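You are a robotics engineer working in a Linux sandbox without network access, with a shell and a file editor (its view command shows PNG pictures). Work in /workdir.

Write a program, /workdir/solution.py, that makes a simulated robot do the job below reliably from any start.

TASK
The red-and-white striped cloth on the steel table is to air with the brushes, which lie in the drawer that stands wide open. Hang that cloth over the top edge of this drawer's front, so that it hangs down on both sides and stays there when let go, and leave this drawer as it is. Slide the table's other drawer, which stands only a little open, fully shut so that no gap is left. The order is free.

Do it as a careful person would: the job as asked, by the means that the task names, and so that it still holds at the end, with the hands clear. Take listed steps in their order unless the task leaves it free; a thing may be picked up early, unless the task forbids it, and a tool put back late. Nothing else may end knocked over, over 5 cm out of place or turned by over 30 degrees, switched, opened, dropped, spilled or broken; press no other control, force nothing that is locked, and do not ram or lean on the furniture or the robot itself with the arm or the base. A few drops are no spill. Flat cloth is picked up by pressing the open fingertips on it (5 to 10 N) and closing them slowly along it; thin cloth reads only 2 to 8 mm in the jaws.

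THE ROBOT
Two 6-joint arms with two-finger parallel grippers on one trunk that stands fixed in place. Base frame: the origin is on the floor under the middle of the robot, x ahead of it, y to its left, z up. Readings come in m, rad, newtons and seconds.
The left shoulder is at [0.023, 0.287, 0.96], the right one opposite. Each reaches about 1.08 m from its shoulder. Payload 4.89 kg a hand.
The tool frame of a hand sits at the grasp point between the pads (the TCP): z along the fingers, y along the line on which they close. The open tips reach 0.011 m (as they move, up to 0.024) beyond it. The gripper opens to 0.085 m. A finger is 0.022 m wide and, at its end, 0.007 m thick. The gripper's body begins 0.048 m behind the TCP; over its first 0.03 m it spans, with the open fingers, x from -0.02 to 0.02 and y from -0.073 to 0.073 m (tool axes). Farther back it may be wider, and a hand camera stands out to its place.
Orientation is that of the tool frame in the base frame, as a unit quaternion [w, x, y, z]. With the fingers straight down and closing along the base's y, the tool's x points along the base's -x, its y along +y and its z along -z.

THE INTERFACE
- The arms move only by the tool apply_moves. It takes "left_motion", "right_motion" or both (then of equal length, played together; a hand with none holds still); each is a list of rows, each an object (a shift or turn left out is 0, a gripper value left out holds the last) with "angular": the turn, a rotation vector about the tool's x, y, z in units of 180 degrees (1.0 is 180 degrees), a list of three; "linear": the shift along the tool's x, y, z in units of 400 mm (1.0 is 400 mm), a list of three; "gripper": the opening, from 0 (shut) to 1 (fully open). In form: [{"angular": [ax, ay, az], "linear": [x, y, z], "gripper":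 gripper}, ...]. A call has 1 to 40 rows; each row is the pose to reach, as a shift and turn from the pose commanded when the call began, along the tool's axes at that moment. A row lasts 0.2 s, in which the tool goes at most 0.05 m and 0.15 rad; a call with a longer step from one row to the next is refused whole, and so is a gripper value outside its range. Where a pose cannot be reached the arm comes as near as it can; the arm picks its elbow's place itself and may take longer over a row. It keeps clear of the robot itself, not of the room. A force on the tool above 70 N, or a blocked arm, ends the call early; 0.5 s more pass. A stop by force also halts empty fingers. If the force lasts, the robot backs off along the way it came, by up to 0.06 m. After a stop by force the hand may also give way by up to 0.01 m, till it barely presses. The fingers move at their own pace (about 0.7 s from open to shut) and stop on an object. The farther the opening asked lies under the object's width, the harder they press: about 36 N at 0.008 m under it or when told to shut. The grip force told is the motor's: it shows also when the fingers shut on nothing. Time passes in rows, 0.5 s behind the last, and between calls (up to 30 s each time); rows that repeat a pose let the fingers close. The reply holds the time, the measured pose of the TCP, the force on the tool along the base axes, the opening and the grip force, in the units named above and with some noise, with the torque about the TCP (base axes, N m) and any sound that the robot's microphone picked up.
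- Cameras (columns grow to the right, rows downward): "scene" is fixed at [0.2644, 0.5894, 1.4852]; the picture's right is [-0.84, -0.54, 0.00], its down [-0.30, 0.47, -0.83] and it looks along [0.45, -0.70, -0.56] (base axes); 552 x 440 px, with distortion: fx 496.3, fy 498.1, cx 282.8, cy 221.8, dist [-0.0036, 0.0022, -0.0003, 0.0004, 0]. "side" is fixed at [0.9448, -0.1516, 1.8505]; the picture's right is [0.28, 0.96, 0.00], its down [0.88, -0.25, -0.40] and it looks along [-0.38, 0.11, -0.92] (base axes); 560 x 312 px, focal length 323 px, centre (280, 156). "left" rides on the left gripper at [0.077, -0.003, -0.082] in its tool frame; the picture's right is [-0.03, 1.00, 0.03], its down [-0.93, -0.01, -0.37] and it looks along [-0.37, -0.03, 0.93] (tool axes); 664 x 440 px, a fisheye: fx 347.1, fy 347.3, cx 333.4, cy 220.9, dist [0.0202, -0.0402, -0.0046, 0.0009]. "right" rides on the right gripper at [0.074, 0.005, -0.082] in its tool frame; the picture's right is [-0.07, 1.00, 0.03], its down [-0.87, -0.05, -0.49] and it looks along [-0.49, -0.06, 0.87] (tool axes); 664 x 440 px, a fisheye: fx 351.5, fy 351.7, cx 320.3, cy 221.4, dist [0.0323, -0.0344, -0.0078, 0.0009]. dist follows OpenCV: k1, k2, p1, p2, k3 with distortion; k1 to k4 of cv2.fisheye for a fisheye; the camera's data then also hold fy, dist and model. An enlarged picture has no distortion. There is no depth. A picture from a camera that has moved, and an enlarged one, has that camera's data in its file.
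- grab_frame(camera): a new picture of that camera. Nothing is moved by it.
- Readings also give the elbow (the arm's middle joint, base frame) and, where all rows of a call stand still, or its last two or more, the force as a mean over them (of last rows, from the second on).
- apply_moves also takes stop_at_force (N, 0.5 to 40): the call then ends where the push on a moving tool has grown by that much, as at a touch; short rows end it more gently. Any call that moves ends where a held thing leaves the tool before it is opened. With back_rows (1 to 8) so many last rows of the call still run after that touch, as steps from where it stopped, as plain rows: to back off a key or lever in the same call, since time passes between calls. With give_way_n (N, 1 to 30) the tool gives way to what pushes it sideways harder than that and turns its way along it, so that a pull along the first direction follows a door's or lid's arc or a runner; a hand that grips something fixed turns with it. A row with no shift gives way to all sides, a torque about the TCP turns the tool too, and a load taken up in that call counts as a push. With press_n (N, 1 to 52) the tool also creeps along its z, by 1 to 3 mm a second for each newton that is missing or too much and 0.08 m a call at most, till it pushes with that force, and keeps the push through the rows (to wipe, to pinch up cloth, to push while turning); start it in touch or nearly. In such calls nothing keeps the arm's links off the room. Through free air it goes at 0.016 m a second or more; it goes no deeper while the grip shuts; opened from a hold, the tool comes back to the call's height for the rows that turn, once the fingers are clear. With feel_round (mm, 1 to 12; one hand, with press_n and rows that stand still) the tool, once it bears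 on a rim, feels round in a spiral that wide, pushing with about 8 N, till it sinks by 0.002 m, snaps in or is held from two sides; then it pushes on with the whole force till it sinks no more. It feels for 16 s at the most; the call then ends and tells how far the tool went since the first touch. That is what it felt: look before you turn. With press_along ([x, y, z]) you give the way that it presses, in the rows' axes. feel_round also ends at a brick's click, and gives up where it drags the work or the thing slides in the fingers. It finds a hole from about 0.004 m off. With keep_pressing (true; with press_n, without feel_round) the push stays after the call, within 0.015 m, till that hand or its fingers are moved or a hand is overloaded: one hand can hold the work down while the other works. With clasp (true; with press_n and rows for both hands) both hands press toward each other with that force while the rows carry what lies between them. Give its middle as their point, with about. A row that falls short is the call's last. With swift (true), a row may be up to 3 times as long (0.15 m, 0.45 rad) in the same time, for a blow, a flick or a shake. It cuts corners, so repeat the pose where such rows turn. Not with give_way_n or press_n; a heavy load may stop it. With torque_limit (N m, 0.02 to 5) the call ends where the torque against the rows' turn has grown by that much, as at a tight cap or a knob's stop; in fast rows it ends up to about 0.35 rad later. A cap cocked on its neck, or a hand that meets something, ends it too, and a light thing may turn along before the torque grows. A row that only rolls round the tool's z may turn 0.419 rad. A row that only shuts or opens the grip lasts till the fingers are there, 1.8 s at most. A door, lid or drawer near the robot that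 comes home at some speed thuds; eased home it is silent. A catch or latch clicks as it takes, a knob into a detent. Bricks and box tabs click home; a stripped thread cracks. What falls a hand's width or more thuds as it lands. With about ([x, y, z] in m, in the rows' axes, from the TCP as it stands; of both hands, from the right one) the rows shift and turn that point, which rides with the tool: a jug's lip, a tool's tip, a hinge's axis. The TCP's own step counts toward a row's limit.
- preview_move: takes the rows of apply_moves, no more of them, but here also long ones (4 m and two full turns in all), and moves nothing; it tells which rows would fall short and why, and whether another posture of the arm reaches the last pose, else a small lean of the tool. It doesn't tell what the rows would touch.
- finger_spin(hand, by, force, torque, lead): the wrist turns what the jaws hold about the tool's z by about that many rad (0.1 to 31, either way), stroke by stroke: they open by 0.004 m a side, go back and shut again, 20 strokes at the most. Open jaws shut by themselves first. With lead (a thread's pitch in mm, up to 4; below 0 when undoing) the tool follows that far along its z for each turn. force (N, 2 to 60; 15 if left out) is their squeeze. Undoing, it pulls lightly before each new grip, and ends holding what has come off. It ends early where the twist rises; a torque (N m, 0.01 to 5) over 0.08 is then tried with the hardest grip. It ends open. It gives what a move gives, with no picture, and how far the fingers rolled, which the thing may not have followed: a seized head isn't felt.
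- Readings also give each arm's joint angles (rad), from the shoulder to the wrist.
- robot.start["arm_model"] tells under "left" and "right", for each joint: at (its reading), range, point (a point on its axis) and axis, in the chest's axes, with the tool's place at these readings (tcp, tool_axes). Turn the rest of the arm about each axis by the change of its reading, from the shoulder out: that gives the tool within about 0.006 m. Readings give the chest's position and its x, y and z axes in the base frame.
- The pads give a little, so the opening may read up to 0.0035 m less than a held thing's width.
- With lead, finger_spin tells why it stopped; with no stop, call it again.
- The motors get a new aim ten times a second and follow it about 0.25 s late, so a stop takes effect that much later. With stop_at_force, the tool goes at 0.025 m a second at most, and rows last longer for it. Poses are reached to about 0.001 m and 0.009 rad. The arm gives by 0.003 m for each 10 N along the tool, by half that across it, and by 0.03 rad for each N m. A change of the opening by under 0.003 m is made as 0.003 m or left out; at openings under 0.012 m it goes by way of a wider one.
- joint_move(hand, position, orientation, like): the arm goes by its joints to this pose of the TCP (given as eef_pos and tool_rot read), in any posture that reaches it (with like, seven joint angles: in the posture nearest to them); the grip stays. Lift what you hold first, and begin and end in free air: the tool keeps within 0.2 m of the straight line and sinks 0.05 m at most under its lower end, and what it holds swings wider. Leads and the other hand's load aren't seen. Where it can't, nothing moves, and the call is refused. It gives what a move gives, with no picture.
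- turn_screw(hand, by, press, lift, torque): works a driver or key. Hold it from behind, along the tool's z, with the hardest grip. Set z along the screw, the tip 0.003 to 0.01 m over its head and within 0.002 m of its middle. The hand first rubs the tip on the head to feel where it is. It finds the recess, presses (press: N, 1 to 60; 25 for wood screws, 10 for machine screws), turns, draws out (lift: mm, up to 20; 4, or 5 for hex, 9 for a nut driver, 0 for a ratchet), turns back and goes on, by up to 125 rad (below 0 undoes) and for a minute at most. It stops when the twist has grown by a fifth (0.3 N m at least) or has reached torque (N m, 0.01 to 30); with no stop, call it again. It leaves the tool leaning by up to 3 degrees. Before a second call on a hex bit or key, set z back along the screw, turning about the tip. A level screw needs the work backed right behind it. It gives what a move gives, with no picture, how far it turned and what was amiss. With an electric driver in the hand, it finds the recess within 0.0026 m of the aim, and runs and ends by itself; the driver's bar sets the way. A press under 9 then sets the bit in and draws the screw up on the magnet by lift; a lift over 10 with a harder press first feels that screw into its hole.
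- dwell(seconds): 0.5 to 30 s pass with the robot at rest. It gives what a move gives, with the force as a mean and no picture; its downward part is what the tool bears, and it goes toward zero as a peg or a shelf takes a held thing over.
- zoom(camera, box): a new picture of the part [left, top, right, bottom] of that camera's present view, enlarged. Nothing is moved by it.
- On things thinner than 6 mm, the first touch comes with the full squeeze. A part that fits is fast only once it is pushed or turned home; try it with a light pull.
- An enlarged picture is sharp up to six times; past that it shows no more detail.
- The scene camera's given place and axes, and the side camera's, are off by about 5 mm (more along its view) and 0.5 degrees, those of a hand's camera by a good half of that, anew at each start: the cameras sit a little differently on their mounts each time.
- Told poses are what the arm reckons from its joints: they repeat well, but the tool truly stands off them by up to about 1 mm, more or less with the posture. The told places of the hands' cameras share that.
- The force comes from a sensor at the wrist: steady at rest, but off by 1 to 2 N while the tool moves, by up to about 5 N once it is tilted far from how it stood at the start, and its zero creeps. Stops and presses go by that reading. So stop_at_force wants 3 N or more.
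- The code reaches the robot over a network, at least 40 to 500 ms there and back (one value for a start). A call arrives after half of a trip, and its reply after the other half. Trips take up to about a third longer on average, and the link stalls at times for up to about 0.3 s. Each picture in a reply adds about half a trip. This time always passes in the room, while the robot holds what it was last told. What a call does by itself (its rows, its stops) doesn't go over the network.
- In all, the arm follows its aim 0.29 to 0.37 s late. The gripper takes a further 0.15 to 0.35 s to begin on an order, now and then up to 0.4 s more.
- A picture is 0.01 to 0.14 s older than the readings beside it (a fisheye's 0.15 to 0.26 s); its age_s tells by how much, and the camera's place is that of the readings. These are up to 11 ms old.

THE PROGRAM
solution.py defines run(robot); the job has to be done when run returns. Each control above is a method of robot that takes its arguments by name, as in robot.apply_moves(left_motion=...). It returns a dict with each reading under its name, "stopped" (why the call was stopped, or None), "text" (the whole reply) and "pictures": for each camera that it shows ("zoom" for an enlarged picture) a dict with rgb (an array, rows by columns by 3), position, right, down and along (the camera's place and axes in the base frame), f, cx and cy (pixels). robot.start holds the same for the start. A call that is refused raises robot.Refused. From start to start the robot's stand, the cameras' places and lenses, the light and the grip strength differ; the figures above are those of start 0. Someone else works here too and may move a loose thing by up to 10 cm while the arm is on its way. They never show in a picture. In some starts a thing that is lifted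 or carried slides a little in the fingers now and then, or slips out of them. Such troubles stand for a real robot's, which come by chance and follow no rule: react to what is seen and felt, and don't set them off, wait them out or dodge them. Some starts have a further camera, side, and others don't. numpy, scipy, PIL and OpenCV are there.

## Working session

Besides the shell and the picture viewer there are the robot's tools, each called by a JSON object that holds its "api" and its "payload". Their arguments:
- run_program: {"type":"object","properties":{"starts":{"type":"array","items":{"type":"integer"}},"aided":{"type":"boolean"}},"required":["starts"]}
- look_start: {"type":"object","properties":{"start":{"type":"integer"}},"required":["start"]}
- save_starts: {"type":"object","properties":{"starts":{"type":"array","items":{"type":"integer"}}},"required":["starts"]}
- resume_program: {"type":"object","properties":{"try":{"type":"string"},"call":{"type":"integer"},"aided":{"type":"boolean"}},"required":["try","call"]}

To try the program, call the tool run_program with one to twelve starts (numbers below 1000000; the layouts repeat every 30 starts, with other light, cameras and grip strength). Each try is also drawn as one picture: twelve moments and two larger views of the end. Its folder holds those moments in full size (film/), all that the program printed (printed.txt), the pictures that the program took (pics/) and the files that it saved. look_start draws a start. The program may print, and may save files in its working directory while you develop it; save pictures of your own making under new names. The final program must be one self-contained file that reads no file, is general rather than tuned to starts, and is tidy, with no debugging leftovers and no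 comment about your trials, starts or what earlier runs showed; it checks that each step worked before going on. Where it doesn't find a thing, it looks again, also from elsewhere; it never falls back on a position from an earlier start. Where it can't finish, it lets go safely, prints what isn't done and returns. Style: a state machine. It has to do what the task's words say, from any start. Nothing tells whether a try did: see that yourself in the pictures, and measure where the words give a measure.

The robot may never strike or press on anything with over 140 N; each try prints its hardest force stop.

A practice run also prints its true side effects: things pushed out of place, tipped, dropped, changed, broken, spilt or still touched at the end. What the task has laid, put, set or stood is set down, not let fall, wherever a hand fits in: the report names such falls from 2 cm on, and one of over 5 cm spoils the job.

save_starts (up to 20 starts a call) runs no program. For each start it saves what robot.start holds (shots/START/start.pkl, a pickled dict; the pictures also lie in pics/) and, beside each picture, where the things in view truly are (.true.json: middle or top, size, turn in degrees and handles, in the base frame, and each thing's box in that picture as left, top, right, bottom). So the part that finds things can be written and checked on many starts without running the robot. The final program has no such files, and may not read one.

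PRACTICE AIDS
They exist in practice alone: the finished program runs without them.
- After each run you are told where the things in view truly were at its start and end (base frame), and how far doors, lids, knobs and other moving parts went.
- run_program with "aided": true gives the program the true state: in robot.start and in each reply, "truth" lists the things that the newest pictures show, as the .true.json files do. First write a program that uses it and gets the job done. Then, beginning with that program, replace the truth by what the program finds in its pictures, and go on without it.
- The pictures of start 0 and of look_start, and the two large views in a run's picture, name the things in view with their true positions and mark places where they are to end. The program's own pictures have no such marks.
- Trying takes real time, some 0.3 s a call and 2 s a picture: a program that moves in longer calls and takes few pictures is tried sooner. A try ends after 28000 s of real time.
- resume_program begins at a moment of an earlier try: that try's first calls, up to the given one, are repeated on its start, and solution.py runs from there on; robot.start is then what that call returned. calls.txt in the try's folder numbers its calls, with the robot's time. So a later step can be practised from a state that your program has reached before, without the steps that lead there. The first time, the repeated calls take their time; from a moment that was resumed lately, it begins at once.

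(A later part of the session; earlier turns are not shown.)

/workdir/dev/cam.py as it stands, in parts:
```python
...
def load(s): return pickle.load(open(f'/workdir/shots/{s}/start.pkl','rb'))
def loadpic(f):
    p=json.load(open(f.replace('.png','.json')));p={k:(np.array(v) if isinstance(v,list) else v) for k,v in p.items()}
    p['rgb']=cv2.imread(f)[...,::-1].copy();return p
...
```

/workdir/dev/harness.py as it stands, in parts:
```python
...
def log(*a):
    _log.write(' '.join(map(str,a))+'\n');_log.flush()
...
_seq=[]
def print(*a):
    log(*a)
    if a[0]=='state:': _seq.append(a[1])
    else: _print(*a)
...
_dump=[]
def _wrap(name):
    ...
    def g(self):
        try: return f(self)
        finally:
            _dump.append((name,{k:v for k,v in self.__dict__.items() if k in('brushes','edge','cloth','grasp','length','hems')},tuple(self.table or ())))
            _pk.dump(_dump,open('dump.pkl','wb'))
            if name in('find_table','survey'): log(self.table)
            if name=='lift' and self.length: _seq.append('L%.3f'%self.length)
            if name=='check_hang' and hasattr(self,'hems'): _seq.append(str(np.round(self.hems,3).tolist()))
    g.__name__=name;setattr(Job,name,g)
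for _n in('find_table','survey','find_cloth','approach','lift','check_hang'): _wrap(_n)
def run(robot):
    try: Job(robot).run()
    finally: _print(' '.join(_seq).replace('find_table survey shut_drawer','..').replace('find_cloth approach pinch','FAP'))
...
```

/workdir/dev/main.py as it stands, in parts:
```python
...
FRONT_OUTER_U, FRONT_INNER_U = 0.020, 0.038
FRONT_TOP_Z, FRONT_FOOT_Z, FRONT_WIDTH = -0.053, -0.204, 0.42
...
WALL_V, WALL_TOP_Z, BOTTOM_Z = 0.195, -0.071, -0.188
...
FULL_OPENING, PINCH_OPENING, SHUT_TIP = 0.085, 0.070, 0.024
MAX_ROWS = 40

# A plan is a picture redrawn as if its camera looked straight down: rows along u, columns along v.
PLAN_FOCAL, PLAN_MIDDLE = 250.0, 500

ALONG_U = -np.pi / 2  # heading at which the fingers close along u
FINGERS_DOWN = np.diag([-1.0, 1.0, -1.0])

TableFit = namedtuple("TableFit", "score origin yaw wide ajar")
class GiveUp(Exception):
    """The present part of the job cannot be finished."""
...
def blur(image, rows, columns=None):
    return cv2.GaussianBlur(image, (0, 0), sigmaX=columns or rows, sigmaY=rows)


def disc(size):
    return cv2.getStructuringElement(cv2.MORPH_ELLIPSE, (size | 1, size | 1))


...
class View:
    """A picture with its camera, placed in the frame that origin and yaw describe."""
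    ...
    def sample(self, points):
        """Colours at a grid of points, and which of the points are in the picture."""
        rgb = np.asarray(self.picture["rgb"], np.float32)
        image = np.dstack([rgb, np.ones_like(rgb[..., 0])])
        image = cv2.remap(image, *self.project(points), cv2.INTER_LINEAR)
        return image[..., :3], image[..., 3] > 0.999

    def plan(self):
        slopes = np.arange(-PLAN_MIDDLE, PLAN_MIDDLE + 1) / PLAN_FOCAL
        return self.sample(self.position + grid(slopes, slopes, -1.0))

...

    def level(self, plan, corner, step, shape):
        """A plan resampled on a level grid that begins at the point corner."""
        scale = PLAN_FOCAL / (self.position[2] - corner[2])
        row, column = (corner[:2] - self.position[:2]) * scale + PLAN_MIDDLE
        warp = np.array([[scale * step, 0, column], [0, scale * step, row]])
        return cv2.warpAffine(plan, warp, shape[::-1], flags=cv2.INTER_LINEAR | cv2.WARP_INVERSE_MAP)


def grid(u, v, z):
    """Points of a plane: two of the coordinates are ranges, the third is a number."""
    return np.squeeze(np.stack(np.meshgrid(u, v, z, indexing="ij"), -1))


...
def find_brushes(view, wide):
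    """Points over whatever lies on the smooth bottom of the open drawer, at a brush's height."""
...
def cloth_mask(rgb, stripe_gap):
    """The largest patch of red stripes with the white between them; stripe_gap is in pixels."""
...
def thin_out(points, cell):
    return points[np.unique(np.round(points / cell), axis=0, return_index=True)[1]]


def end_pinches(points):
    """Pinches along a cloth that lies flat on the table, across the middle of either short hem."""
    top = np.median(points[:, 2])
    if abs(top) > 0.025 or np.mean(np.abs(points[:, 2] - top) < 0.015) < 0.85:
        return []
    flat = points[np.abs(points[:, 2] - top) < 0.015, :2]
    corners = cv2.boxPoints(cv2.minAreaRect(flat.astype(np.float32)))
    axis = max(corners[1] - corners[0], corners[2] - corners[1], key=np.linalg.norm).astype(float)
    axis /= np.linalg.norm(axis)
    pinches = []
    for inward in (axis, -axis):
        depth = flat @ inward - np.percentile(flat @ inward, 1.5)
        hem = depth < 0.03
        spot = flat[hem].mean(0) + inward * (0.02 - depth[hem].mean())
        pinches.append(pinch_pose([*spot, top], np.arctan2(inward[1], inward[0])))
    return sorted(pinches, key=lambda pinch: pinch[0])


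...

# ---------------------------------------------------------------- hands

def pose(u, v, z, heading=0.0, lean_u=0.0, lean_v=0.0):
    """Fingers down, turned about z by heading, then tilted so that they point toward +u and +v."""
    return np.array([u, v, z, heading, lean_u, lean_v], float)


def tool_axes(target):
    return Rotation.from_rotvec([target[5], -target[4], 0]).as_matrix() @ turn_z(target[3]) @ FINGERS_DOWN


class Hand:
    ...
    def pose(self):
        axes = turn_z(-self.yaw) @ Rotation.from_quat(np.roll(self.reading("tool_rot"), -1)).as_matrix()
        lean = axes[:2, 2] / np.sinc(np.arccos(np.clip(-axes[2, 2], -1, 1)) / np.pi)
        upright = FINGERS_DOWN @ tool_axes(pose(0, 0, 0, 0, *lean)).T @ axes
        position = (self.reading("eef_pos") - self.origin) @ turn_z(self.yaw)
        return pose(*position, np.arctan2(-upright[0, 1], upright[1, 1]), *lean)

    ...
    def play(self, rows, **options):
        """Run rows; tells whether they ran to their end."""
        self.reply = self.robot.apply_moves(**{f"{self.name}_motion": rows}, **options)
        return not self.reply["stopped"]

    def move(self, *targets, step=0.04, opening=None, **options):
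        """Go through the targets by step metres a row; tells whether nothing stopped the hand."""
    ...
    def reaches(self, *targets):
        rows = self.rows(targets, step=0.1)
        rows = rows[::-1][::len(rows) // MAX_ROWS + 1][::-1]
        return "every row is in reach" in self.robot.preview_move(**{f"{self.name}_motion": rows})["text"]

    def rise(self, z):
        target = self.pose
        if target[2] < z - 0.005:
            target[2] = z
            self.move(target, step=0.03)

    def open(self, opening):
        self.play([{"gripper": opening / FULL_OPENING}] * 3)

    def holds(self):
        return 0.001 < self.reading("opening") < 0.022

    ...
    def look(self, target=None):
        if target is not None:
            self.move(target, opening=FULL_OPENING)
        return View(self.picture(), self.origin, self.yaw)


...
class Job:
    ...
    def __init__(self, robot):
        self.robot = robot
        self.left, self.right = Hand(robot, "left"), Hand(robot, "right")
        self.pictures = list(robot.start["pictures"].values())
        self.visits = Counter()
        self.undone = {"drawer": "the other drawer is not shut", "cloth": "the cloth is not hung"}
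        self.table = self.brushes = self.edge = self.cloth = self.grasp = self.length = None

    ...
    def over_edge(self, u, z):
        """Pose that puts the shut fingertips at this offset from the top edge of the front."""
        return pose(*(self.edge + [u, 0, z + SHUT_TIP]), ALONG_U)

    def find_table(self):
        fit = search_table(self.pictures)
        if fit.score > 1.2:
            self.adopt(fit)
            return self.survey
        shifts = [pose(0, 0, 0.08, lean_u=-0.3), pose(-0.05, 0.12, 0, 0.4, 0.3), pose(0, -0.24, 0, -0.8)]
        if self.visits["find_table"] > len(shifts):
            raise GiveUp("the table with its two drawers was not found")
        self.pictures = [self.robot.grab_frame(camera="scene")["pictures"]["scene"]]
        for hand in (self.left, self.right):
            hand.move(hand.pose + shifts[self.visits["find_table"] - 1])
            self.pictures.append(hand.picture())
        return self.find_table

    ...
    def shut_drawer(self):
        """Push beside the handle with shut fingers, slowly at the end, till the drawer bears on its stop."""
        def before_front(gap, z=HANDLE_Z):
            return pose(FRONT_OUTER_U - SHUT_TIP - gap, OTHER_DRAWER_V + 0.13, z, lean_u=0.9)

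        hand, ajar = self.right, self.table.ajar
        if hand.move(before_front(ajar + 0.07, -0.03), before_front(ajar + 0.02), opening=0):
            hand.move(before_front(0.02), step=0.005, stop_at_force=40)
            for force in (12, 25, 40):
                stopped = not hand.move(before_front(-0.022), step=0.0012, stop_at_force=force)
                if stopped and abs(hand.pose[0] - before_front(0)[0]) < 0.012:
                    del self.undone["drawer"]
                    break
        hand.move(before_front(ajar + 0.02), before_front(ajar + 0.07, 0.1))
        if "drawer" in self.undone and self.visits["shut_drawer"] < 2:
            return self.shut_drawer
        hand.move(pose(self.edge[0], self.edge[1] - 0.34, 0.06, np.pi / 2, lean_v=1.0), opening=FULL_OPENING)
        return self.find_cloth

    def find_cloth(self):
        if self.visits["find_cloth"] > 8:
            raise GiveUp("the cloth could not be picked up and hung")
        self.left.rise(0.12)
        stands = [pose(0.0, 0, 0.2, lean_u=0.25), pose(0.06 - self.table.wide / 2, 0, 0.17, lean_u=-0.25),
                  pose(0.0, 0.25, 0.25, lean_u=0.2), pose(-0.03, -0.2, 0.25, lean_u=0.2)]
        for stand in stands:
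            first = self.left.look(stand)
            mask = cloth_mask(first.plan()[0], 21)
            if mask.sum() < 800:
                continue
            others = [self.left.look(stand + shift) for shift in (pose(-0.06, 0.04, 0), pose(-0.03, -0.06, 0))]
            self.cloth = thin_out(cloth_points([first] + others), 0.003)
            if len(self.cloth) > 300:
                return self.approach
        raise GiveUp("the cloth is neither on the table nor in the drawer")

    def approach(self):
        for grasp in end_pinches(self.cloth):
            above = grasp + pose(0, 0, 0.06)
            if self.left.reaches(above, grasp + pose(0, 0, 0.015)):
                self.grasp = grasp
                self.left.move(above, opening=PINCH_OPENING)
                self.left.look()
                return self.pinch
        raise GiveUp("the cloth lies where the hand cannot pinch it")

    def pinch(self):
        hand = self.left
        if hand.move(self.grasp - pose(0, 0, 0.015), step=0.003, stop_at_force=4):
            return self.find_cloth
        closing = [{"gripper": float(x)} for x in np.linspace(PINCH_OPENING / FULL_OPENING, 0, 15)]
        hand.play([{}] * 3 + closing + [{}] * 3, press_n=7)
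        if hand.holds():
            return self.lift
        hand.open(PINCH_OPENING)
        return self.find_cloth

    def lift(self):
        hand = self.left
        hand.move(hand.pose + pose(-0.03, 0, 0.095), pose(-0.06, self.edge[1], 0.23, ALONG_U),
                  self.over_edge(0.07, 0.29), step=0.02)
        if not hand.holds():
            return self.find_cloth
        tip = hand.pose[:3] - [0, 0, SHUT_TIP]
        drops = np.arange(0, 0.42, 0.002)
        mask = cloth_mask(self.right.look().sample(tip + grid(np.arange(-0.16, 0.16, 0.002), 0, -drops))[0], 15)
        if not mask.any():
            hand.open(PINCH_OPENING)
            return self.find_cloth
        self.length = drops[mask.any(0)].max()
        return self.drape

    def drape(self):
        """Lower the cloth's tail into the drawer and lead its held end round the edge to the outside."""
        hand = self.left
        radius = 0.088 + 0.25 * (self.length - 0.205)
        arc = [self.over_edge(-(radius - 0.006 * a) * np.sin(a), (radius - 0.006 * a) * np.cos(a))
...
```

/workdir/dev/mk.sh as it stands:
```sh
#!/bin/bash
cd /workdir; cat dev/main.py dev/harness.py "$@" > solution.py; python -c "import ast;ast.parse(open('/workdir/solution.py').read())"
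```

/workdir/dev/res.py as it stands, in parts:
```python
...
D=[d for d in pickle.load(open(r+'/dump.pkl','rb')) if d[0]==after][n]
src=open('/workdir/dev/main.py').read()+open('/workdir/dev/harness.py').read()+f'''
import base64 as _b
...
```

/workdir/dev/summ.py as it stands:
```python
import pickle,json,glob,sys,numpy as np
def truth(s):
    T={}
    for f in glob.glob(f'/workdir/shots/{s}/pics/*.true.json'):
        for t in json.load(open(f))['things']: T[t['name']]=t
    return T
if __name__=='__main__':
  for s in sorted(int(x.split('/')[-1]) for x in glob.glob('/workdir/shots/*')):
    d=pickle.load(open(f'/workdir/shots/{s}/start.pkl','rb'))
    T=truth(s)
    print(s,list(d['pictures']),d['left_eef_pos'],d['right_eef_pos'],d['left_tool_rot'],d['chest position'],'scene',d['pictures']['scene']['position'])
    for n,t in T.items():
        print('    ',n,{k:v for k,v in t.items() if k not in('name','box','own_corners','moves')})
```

```bash
cd /workdir; python - <<'EOF'
s=open('dev/main.py').read()
def rep(a,b):
    global s
    assert s.count(a)==1,(s.count(a),a)
    s=s.replace(a,b)
def between(a,b,new):
    global s
    i=s.index(a);j=s.index(b,i);s=s[:i]+new+s[j:]
rep('''    def level(self, plan''','''    def plan_pixels(self, points):
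        offsets = points - self.position
        return (PLAN_MIDDLE - PLAN_FOCAL * offsets[:, :2] / offsets[:, 2:]).T

    def level(self, plan''')
rep('''FINGERS_DOWN =''','''HEADINGS = np.radians(np.arange(-180, 91, 15))  # those that the wrist can take
FINGERS_DOWN =''')
between('def end_pinches','# ---------------------------------------------------------------- hands','''def hem_pinches(cloth):
    """If the cloth lies flat on the table: the pinch along it, across the middle of its near short hem."""
    top = np.median(cloth[:, 2])
    flat = cloth[np.abs(cloth[:, 2] - top) < 0.015, :2]
    corners = cv2.boxPoints(cv2.minAreaRect(flat.astype(np.float32))).astype(float)
    short, long = sorted((corners[1] - corners[0], corners[2] - corners[1]), key=np.linalg.norm)
    filled = len(thin_out(flat, 0.005)) * 0.005 ** 2 > 0.7 * np.linalg.norm(short) * np.linalg.norm(long)
    if abs(top) > 0.025 or len(flat) < 0.85 * len(cloth) or not filled:
        return []
    inward = long / np.linalg.norm(long) * (1 if long[0] > 0 else -1)
    depth = flat @ inward - np.percentile(flat @ inward, 1.5)
    hem = depth < 0.03
    spot = flat[hem].mean(0) + inward * (0.02 - depth[hem].mean())
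    return [pose(*spot, 0, ALONG_U + np.arctan2(inward[1], inward[0]))] if spot[0] > 0.035 else []


def outlying_pinches(cloth, wide, brushes):
    """Pinches on a cloth that lies anyhow, with room for the hand; first those that let it hang longest."""
    cloth = thin_out(cloth, 0.008)
    on_table = (cloth[:, 0] > 0.012) & (cloth[:, 2] > -0.03)
    in_drawer = ((cloth[:, 0] > FRONT_INNER_U - wide) & (cloth[:, 0] < 0)
                 & (np.abs(cloth[:, 1]) < WALL_V) & (cloth[:, 2] < BOTTOM_Z + 0.07))
    spots = np.column_stack([cloth[:, :2], np.where(on_table, 0, BOTTOM_Z)])[on_table | in_drawer]
    if not len(spots):
        return []
    across, along = np.arange(-0.3, 0.3, 0.01), np.arange(FRONT_INNER_U - wide, 0, 0.01)
    obstacles = np.vstack([thin_out(brushes, 0.008), grid(0, across, 0), grid(along[0], across, FRONT_TOP_Z),
                           grid(along, WALL_V, WALL_TOP_Z), grid(along, -WALL_V, WALL_TOP_Z)])
    cover = cKDTree(cloth[:, :2])
    length = np.percentile(cdist(spots, cloth), 95, axis=1)
    ranked = []
    for heading in HEADINGS:
        axes = tool_axes(pose(0, 0, 0, heading))
        x, y, depth = np.moveaxis((obstacles - spots[:, None]) @ axes, -1, 0)
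        blocked = np.any([(back < x) & (x < ahead) & (np.abs(y) < side) & (-depth > height)
                          for back, ahead, side, height in HAND_ROOM], axis=(0, 2))
        swept = grid([-0.01, 0.01], np.linspace(-0.03, 0.03, 7), 0).reshape(-1, 3) @ axes.T
        covered = np.mean(cover.query((spots[:, None] + swept)[..., :2])[0] < 0.006, axis=1)
        merit = np.where(blocked | (covered < 0.7), 0, length + 0.05 * covered)
        ranked += [(merit[i], pose(*spots[i], heading)) for i in np.argsort(-merit)[:30:10] if merit[i]]
    return [pinch for _, pinch in sorted(ranked, key=lambda entry: -entry[0])]


def flap_drop(above, beside, edge, side):
    """How far the flap on one side of the edge (-1 outside, +1 inside) hangs below it.

    Its hem is where the flap's outermost sight lines from above the edge and from that side meet.
    """
    lines = []
    for view in (above, beside):
        rows = np.nonzero(cloth_mask(view.plan()[0], 21))[0]
        if len(rows) < 1500:
            return 0.0
        slope = (np.percentile(rows, 50 + 49 * side) - PLAN_MIDDLE) / PLAN_FOCAL
        eye = view.position - edge
        lines.append([1, slope, eye[0] + slope * eye[2]])
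    u, z = np.linalg.lstsq(np.array(lines)[:, :2], np.array(lines)[:, 2], rcond=None)[0]
    return -z if u * side > 0 and z > -0.3 else 0.0


''')
rep('''MAX_ROWS = 40
''','''MAX_ROWS = 40
# Room that fingers, knuckles, camera and wrist need: tool x from and to, tool y to either side,
# and the height above the fingertips at which each begins.
HAND_ROOM = ((-0.018, 0.018, 0.05, 0.005), (-0.03, 0.03, 0.078, 0.05),
             (-0.05, 0.11, 0.05, 0.075), (-0.07, 0.07, 0.07, 0.16))
''')
rep('''        return pose(*position, np.arctan2(-upright[0, 1], upright[1, 1]), *lean)''','''        heading = np.arctan2(-upright[0, 1], upright[1, 1])
        return pose(*position, np.unwrap([HEADINGS.mean(), heading])[1], *lean)''')
rep('step=0.0012','step=0.0008')
rep('''        hand.move(pose(self.edge[0], self.edge[1] - 0.34, 0.06, np.pi / 2, lean_v=1.0), opening=FULL_OPENING)
''','''        hand.move(self.watching(0), opening=FULL_OPENING)
''')
rep('''    def find_table(self):''','''    def watching(self, u):
        """Pose from which the right hand looks down on the edge from the side, this far inside it."""
        return pose(self.edge[0] + u, self.edge[1] - 0.2, 0.12, np.pi / 2, lean_v=0.55)

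    def find_table(self):''')
rep('self.grasp = self.length = None','self.home = self.grasp = self.length = None')
rep('''            if len(self.cloth) > 300:
''','''            if len(self.cloth) > 300:
                if self.home is None:
                    self.home = np.median(self.cloth, axis=0)
''')
between('    def approach(self):','def run(robot):','''    def approach(self):
        """Go above the best pinch within reach, and see that the cloth still lies there."""
        hand = self.left
        for grasp in hem_pinches(self.cloth) or outlying_pinches(self.cloth, self.table.wide, self.brushes):
            above = pose(*grasp[:2], 0.07, grasp[3])
            if hand.reaches(above, grasp + pose(0, 0, 0.015)):
                break
        else:
            if np.percentile(self.cloth[:, 0], 2) > 0.045:
                return self.draw_near
            raise GiveUp("the cloth lies where the hand cannot pinch it")
        self.grasp = grasp
        hand.move(above, opening=PINCH_OPENING)
        view = hand.look()
        around = self.cloth[np.linalg.norm(self.cloth[:, :2] - grasp[:2], axis=1) < 0.07]
        still = ndimage.map_coordinates(cloth_mask(view.plan()[0], 45), view.plan_pixels(around), order=0)
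        return self.pinch if still.mean() > 0.75 and hand.is_at(above) else self.find_cloth

    def draw_near(self):
        """Slide a cloth that is out of the upright hand's reach toward the table's edge."""
        hand = self.left
        nearest = np.percentile(self.cloth[:, 0], 2)
        u, v, _ = self.cloth[self.cloth[:, 0] < nearest + 0.05].mean(0)
        hand.move(pose(u, v, 0.06, lean_u=0.55), opening=PINCH_OPENING)
        if not hand.move(pose(u, v, -0.005, lean_u=0.55), step=0.003, stop_at_force=4):
            hand.move(hand.pose - pose(nearest - 0.03, 0, 0), step=0.006, press_n=5,
                      press_along=(-tool_axes(hand.pose)[2]).tolist())
        return self.find_cloth

    def pinch(self):
        hand = self.left
        if hand.move(self.grasp + pose(0, 0, 0.035), step=0.005, stop_at_force=6):
            hand.move(self.grasp - pose(0, 0, 0.005), step=0.003, stop_at_force=4)
        if not hand.reply["stopped"] or hand.pose[2] > self.grasp[2] + 0.04:
            # The fingertips are not on the cloth's support: keep off this spot from now on.
            self.brushes = np.vstack([self.brushes, self.grasp[:3] + [0, 0, 0.04]])
            return self.find_cloth
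        closing = [{"gripper": float(x)} for x in np.linspace(PINCH_OPENING / FULL_OPENING, 0, 15)]
        hand.play([{}] * 3 + closing + [{}] * 3, press_n=7)
        if hand.holds():
            return self.lift
        hand.open(PINCH_OPENING)
        return self.find_cloth

    def lift(self):
        """Carry the cloth over the drawer, and measure from the side how far it hangs down."""
        hand = self.left
        side_view = self.watching(0) + pose(0, -0.14, -0.06, lean_v=0.45)
        self.right.move(side_view)
        hand.move(pose(*self.grasp[:2], 0.125, self.grasp[3]), pose(-0.08, self.edge[1], 0.23, ALONG_U),
                  self.over_edge(0.07, 0.29), step=0.02)
        drops = np.arange(0, 0.42, 0.002)
        below = hand.pose[:3] + grid(np.arange(-0.16, 0.16, 0.002), 0, -SHUT_TIP - drops)
        hanging = drops[cloth_mask(self.right.look().sample(below)[0], 15).any(0)]
        if not hand.holds() or not len(hanging) or hanging[0] > 0.04:
            hand.open(PINCH_OPENING)
            return self.find_cloth
        self.length = hanging[-1]
        self.visits["drape"] = 0
        return self.drape if self.length > 0.175 else self.lay_back

    def drape(self):
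        """Lower the cloth's tail into the drawer and lead its held end round the edge to the outside.

        The arc narrows so that the cloth stays slack. The hand holds on till the tail is seen to hang inside.
        """
        hand = self.left
        self.right.move(self.watching(0))
        outside = 0.066 + 0.25 * max(self.length - 0.22, 0)
        arc = [self.over_edge(-radius * np.sin(angle), radius * np.cos(angle))
               for radius, angle in np.linspace((outside + 0.033, 0), (outside, np.radians(110)), 8)]
        hand.move(arc[0] + pose(0.05, 0, 0.03), *arc, step=0.015)
        hand.wait(1.5)
        if not hand.holds():
            return self.release
        if flap_drop(self.right.look(), self.right.look(self.watching(0.17)), self.edge, 1) > 0.045:
            return self.release
        hand.move(self.over_edge(-0.05, 0.06), self.over_edge(0, 0.2), self.over_edge(0, self.length + 0.04),
                  self.over_edge(0.07, self.length + 0.04), step=0.02)
        if not hand.holds():
            return self.release
        return self.drape if self.visits["drape"] < 3 else self.lay_back

    def lay_back(self):
        """Lay the cloth back on the table with its free end nearest, for a better hold."""
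        hand, v = self.left, self.home[1]
        hand.move(pose(0.06, v, self.length + 0.05, ALONG_U), pose(0.06, v, self.length + 0.01, ALONG_U),
                  pose(0.05 + min(0.7 * self.length, 0.13), v, 0.05, ALONG_U, lean_u=0.6), step=0.02)
        hand.open(0.04)
        hand.move(hand.pose + pose(-0.04, 0, 0.08))
        return self.find_cloth

    def release(self):
        hand = self.left
        hand.open(0.026)
        hand.move(hand.pose + pose(-0.01, 0, 0.05), hand.pose + pose(0, 0, 0.15), step=0.03)
        return self.check_hang

    def check_hang(self):
        outer, above, inner = (self.left.look(self.over_edge(u, 0.12) - pose(0, 0.02, 0))
                               for u in (-0.12, 0.0, 0.17))
        if min(flap_drop(above, outer, self.edge, -1), flap_drop(above, inner, self.edge, 1)) < 0.03:
            return self.find_cloth
        del self.undone["cloth"]
        return self.withdraw

    def withdraw(self):
        if self.table:
            for hand in (self.left, self.right):
                hand.rise(0.12)
        return None


''')
rep('''    def holds(self):''','''    def wait(self, seconds):
        self.reply = self.robot.dwell(seconds=seconds)

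    def is_at(self, target):
        return np.linalg.norm((self.pose - target)[:3]) < 0.005

    def holds(self):''')
open('dev/main.py','w').write(s)
h=open('dev/harness.py').read()
h=h.replace("'length','hems')","'length','home','undone')").replace("            if name=='check_hang' and hasattr(self,'hems'): _seq.append(str(np.round(self.hems,3).tolist()))\n","")
h=h.replace("_dump.append((name,{k:v for","import copy;_dump.append((name,{k:copy.deepcopy(v) for")
h+='''_fd=flap_drop
def flap_drop(a,b,e,s):
    r=_fd(a,b,e,s);_seq.append('%s%.0f'%('oi'[s>0],r*1000));return r
'''
open('dev/harness.py','w').write(h)
EOF
cd dev; cat > t1.py <<'EOF'
import sys,glob,cv2,pickle,numpy as np
from cam import loadpic
import main as M
from scipy import ndimage
ims=[]
for r in sorted(glob.glob('../runs/012_*')):
    D=pickle.load(open(r+'/dump.pkl','rb'));T=M.TableFit(*D[-1][2]);d=[x for x in D if x[0]=='approach'][0][1]
    fs=sorted(glob.glob(r+'/pics/*.png'));i=max(k for k,f in enumerate(fs) if 'right' in f)
    V=lambda f:M.View(loadpic(f),T.origin,T.yaw)
    c=d['cloth'];view=V(fs[i-1]);g=d['grasp'];around=c[np.linalg.norm(c[:,:2]-g[:2],axis=1)<0.07]
    still=ndimage.map_coordinates(M.cloth_mask(view.plan()[0],45),view.plan_pixels(around),order=0)
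    top=np.median(c[:,2]);flat=c[abs(c[:,2]-top)<0.015,:2];R=cv2.minAreaRect(flat.astype(np.float32))[1]
    print(r[-2:],len(c),'top %.3f flat %.2f fill %.2f'%(top,len(flat)/len(c),len(M.thin_out(flat,0.005))*25e-6/R[0]/R[1]),np.round(R,3),'still %.2f'%still.mean(),np.round(M.hem_pinches(c),3)[:,:4],len(M.outlying_pinches(c,T.wide,d['brushes'])),'score %.2f'%T.score)
    v=V(fs[i-5]);im=v.sample(M.grid(np.arange(-0.35,0.05,0.002),np.arange(-0.25,0.25,0.002),-0.15))[0].astype(np.uint8)
    b=d['brushes'];m=np.zeros(im.shape[:2],np.uint8);m[np.round((b[:,0]+0.35)/0.002).astype(int),np.round((b[:,1]+0.25)/0.002).astype(int)]=1
    im=im.copy();cv2.drawContours(im,cv2.findContours(m,cv2.RETR_EXTERNAL,cv2.CHAIN_APPROX_NONE)[0],-1,(255,0,255));ims.append(im[:200,:250,::-1])
cv2.imwrite('../pics/m.png',np.vstack([np.hstack(ims[:6]),np.hstack(ims[6:])]))
EOF
python t1.py
```

```text
30 3184 top 0.006 flat 1.00 fill 0.85 [0.12 0.27] still 0.88 [[ 0.065  0.017  0.    -1.675]] 57 score 2.63
31 3553 top 0.009 flat 1.00 fill 0.85 [0.123 0.282] still 0.86 [[ 0.064  0.016  0.    -1.684]] 57 score 2.49
32 3505 top 0.006 flat 1.00 fill 0.90 [0.126 0.268] still 0.87 [[ 0.063  0.018  0.    -1.674]] 57 score 2.12
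33 3544 top 0.006 flat 1.00 fill 0.87 [0.124 0.28 ] still 0.83 [[ 0.061  0.015  0.    -1.682]] 57 score 2.89
34 3414 top 0.009 flat 1.00 fill 0.89 [0.123 0.272] still 0.91 [[ 0.06   0.015  0.    -1.684]] 57 score 2.16
35 3705 top 0.009 flat 1.00 fill 0.86 [0.123 0.285] still 0.91 [[ 0.066  0.012  0.    -1.683]] 57 score 2.10
36 3419 top 0.009 flat 1.00 fill 0.84 [0.123 0.287] still 0.94 [[ 0.066  0.012  0.    -1.68 ]] 57 score 2.32
37 3524 top 0.003 flat 1.00 fill 0.86 [0.125 0.281] still 0.88 [[ 0.066  0.013  0.    -1.681]] 57 score 2.50
38 3434 top 0.009 flat 0.98 fill 0.82 [0.12 0.29] still 0.84 [[ 0.066  0.011  0.    -1.694]] 57 score 2.28
39 3403 top 0.006 flat 1.00 fill 0.86 [0.123 0.282] still 0.89 [[ 0.065  0.013  0.    -1.678]] 57 score 2.45
40 3523 top 0.003 flat 1.00 fill 0.84 [0.124 0.284] still 0.96 [[ 0.066  0.012  0.    -1.68 ]] 57 score 2.36
41 3258 top 0.009 flat 1.00 fill 0.84 [0.122 0.274] still 0.93 [[ 0.063  0.014  0.    -1.668]] 57 score 1.78
```

View /workdir/pics/m.png

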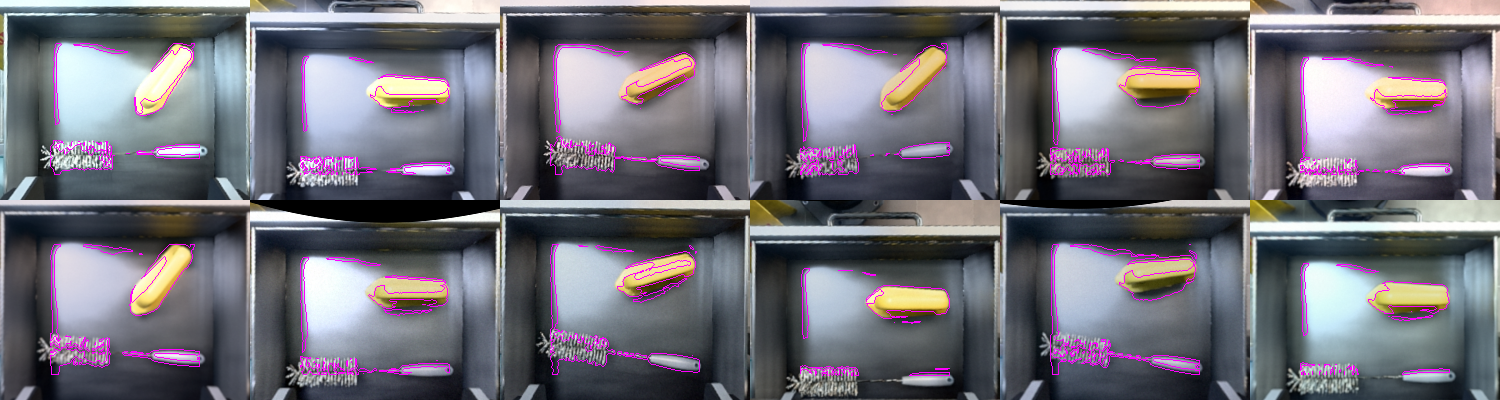

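```bash
cd /workdir; cat > dev/ed.py <<'EOF'
s=open('/workdir/dev/main.py').read()
def rep(a,b):
    global s
    assert s.count(a)==1,(s.count(a),a)
    s=s.replace(a,b);open('/workdir/dev/main.py','w').write(s)
def between(a,b,new):
    global s
    i=s.index(a);j=s.index(b,i);s=s[:i]+new+s[j:];open('/workdir/dev/main.py','w').write(s)
EOF
cd dev; python - <<'EOF'
from ed import *
between('def find_brushes','# ---------------------------------------------------------------- finding the cloth','''def find_brushes(view, wide):
    """Points on top of the brushes: the tall one is yellow, the low one has narrow light parts."""
    points = grid(np.arange(FRONT_INNER_U - wide, 0.0, 0.002), np.arange(-WALL_V, WALL_V, 0.002), -0.15)
    rgb, seen = view.sample(points)
    red, green, blue = np.moveaxis(blur(rgb, 1), -1, 0)
    yellow = (np.minimum(red, green) - blue > 0.2 * (green + 20)) & (green > 110)
    yellow = cv2.morphologyEx(yellow.astype(np.uint8), cv2.MORPH_CLOSE, disc(21)) > 0
    light = ndimage.white_tophat(np.log(green + 20), 19) > 0.3
    points[..., 2] = np.where(yellow, -0.10, -0.14)
    return points[seen & (yellow | light)]


''')
EOF
python t1.py >/dev/null; ./mk.sh
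```

```text
(no output)
```

View /workdir/pics/m.png

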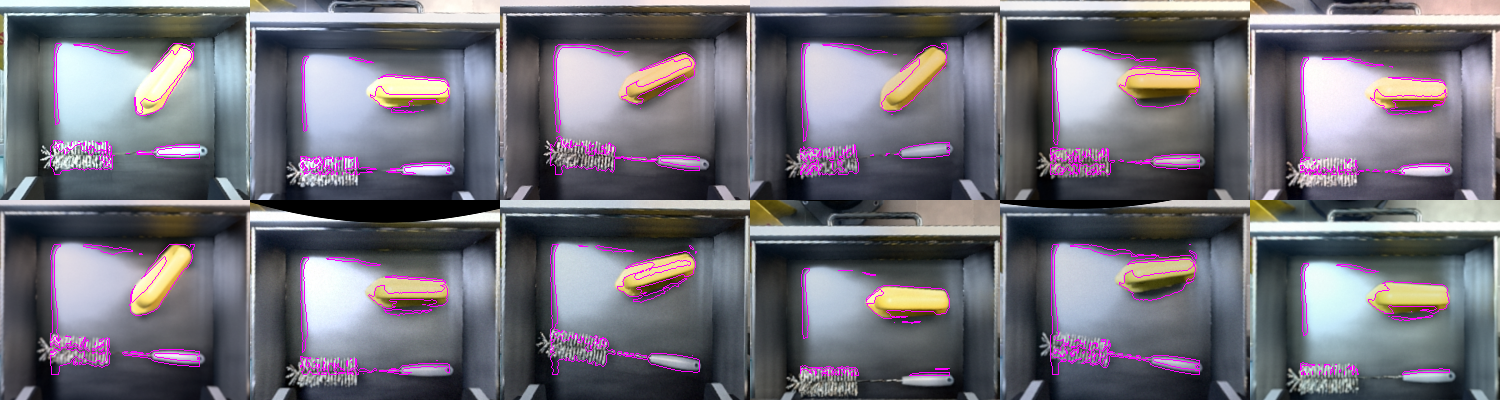

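```bash
cd /workdir/dev; sed -i "s/b=d\['brushes'\]/b=M.find_brushes(v,T.wide)/" t1.py; python t1.py >/dev/null
```

```text
(no output)
```

View /workdir/pics/m.png

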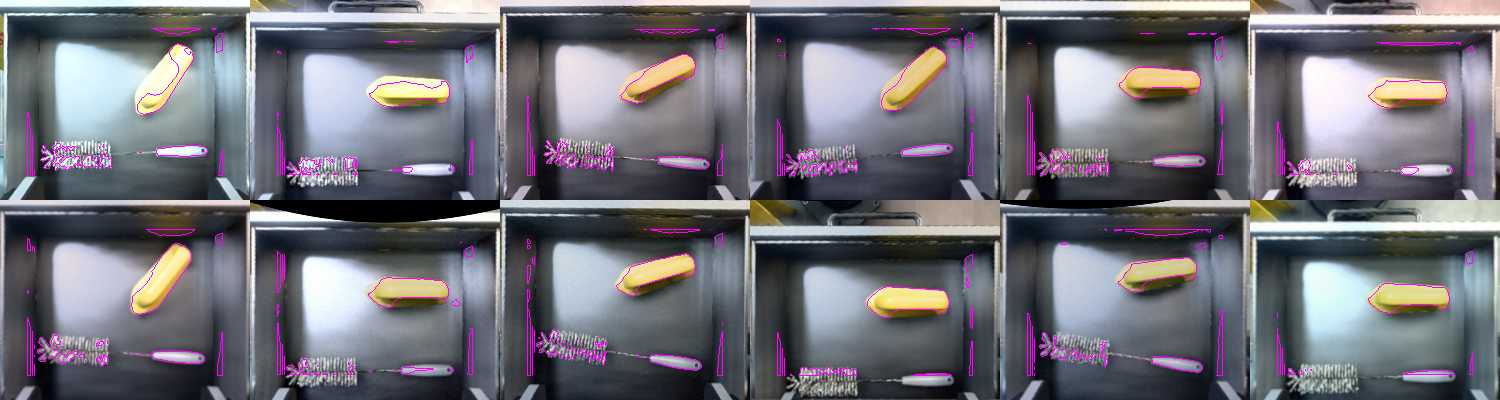

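```bash
cd /workdir/dev; python - <<'EOF'
from ed import *
between('    yellow = (np.minimum','# ---------------------------------------------------------------- finding the cloth','''    yellow = (np.minimum(red, green) - blue > 0.15 * (green + 20)) & (green > 110)
    light = ndimage.white_tophat(np.log(green + 20), 19) > 0.3
    off_walls = ndimage.binary_erosion(seen, iterations=12)
    tall = ndimage.grey_closing(yellow & off_walls, 15)
    low = ndimage.binary_closing(light & seen, np.ones((1, 51))) & off_walls
    points[..., 2] = np.where(tall, -0.10, -0.14)
    return points[tall | low | light & off_walls]


''')
rep('''    off_walls = ndimage.binary_erosion(seen, iterations=12)
    tall = ndimage.grey_closing(yellow & off_walls, 15)
    low = ndimage.binary_closing(light & seen, np.ones((1, 51))) & off_walls
    points[..., 2] = np.where(tall, -0.10, -0.14)
    return points[tall | low | light & off_walls]
''','''    seen[:12] = seen[:, :14] = seen[:, -14:] = False  # the walls mirror the brushes
    tall = ndimage.grey_closing(yellow & seen, 15)
    stem = ndimage.binary_closing(light & seen & ~tall, np.ones((1, 51)))
    points[..., 2] = np.where(tall, -0.10, -0.14)
    return points[tall | stem | light & seen]
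''')
EOF
python t1.py >/dev/null; ./mk.sh
```

```text
(no output)
```

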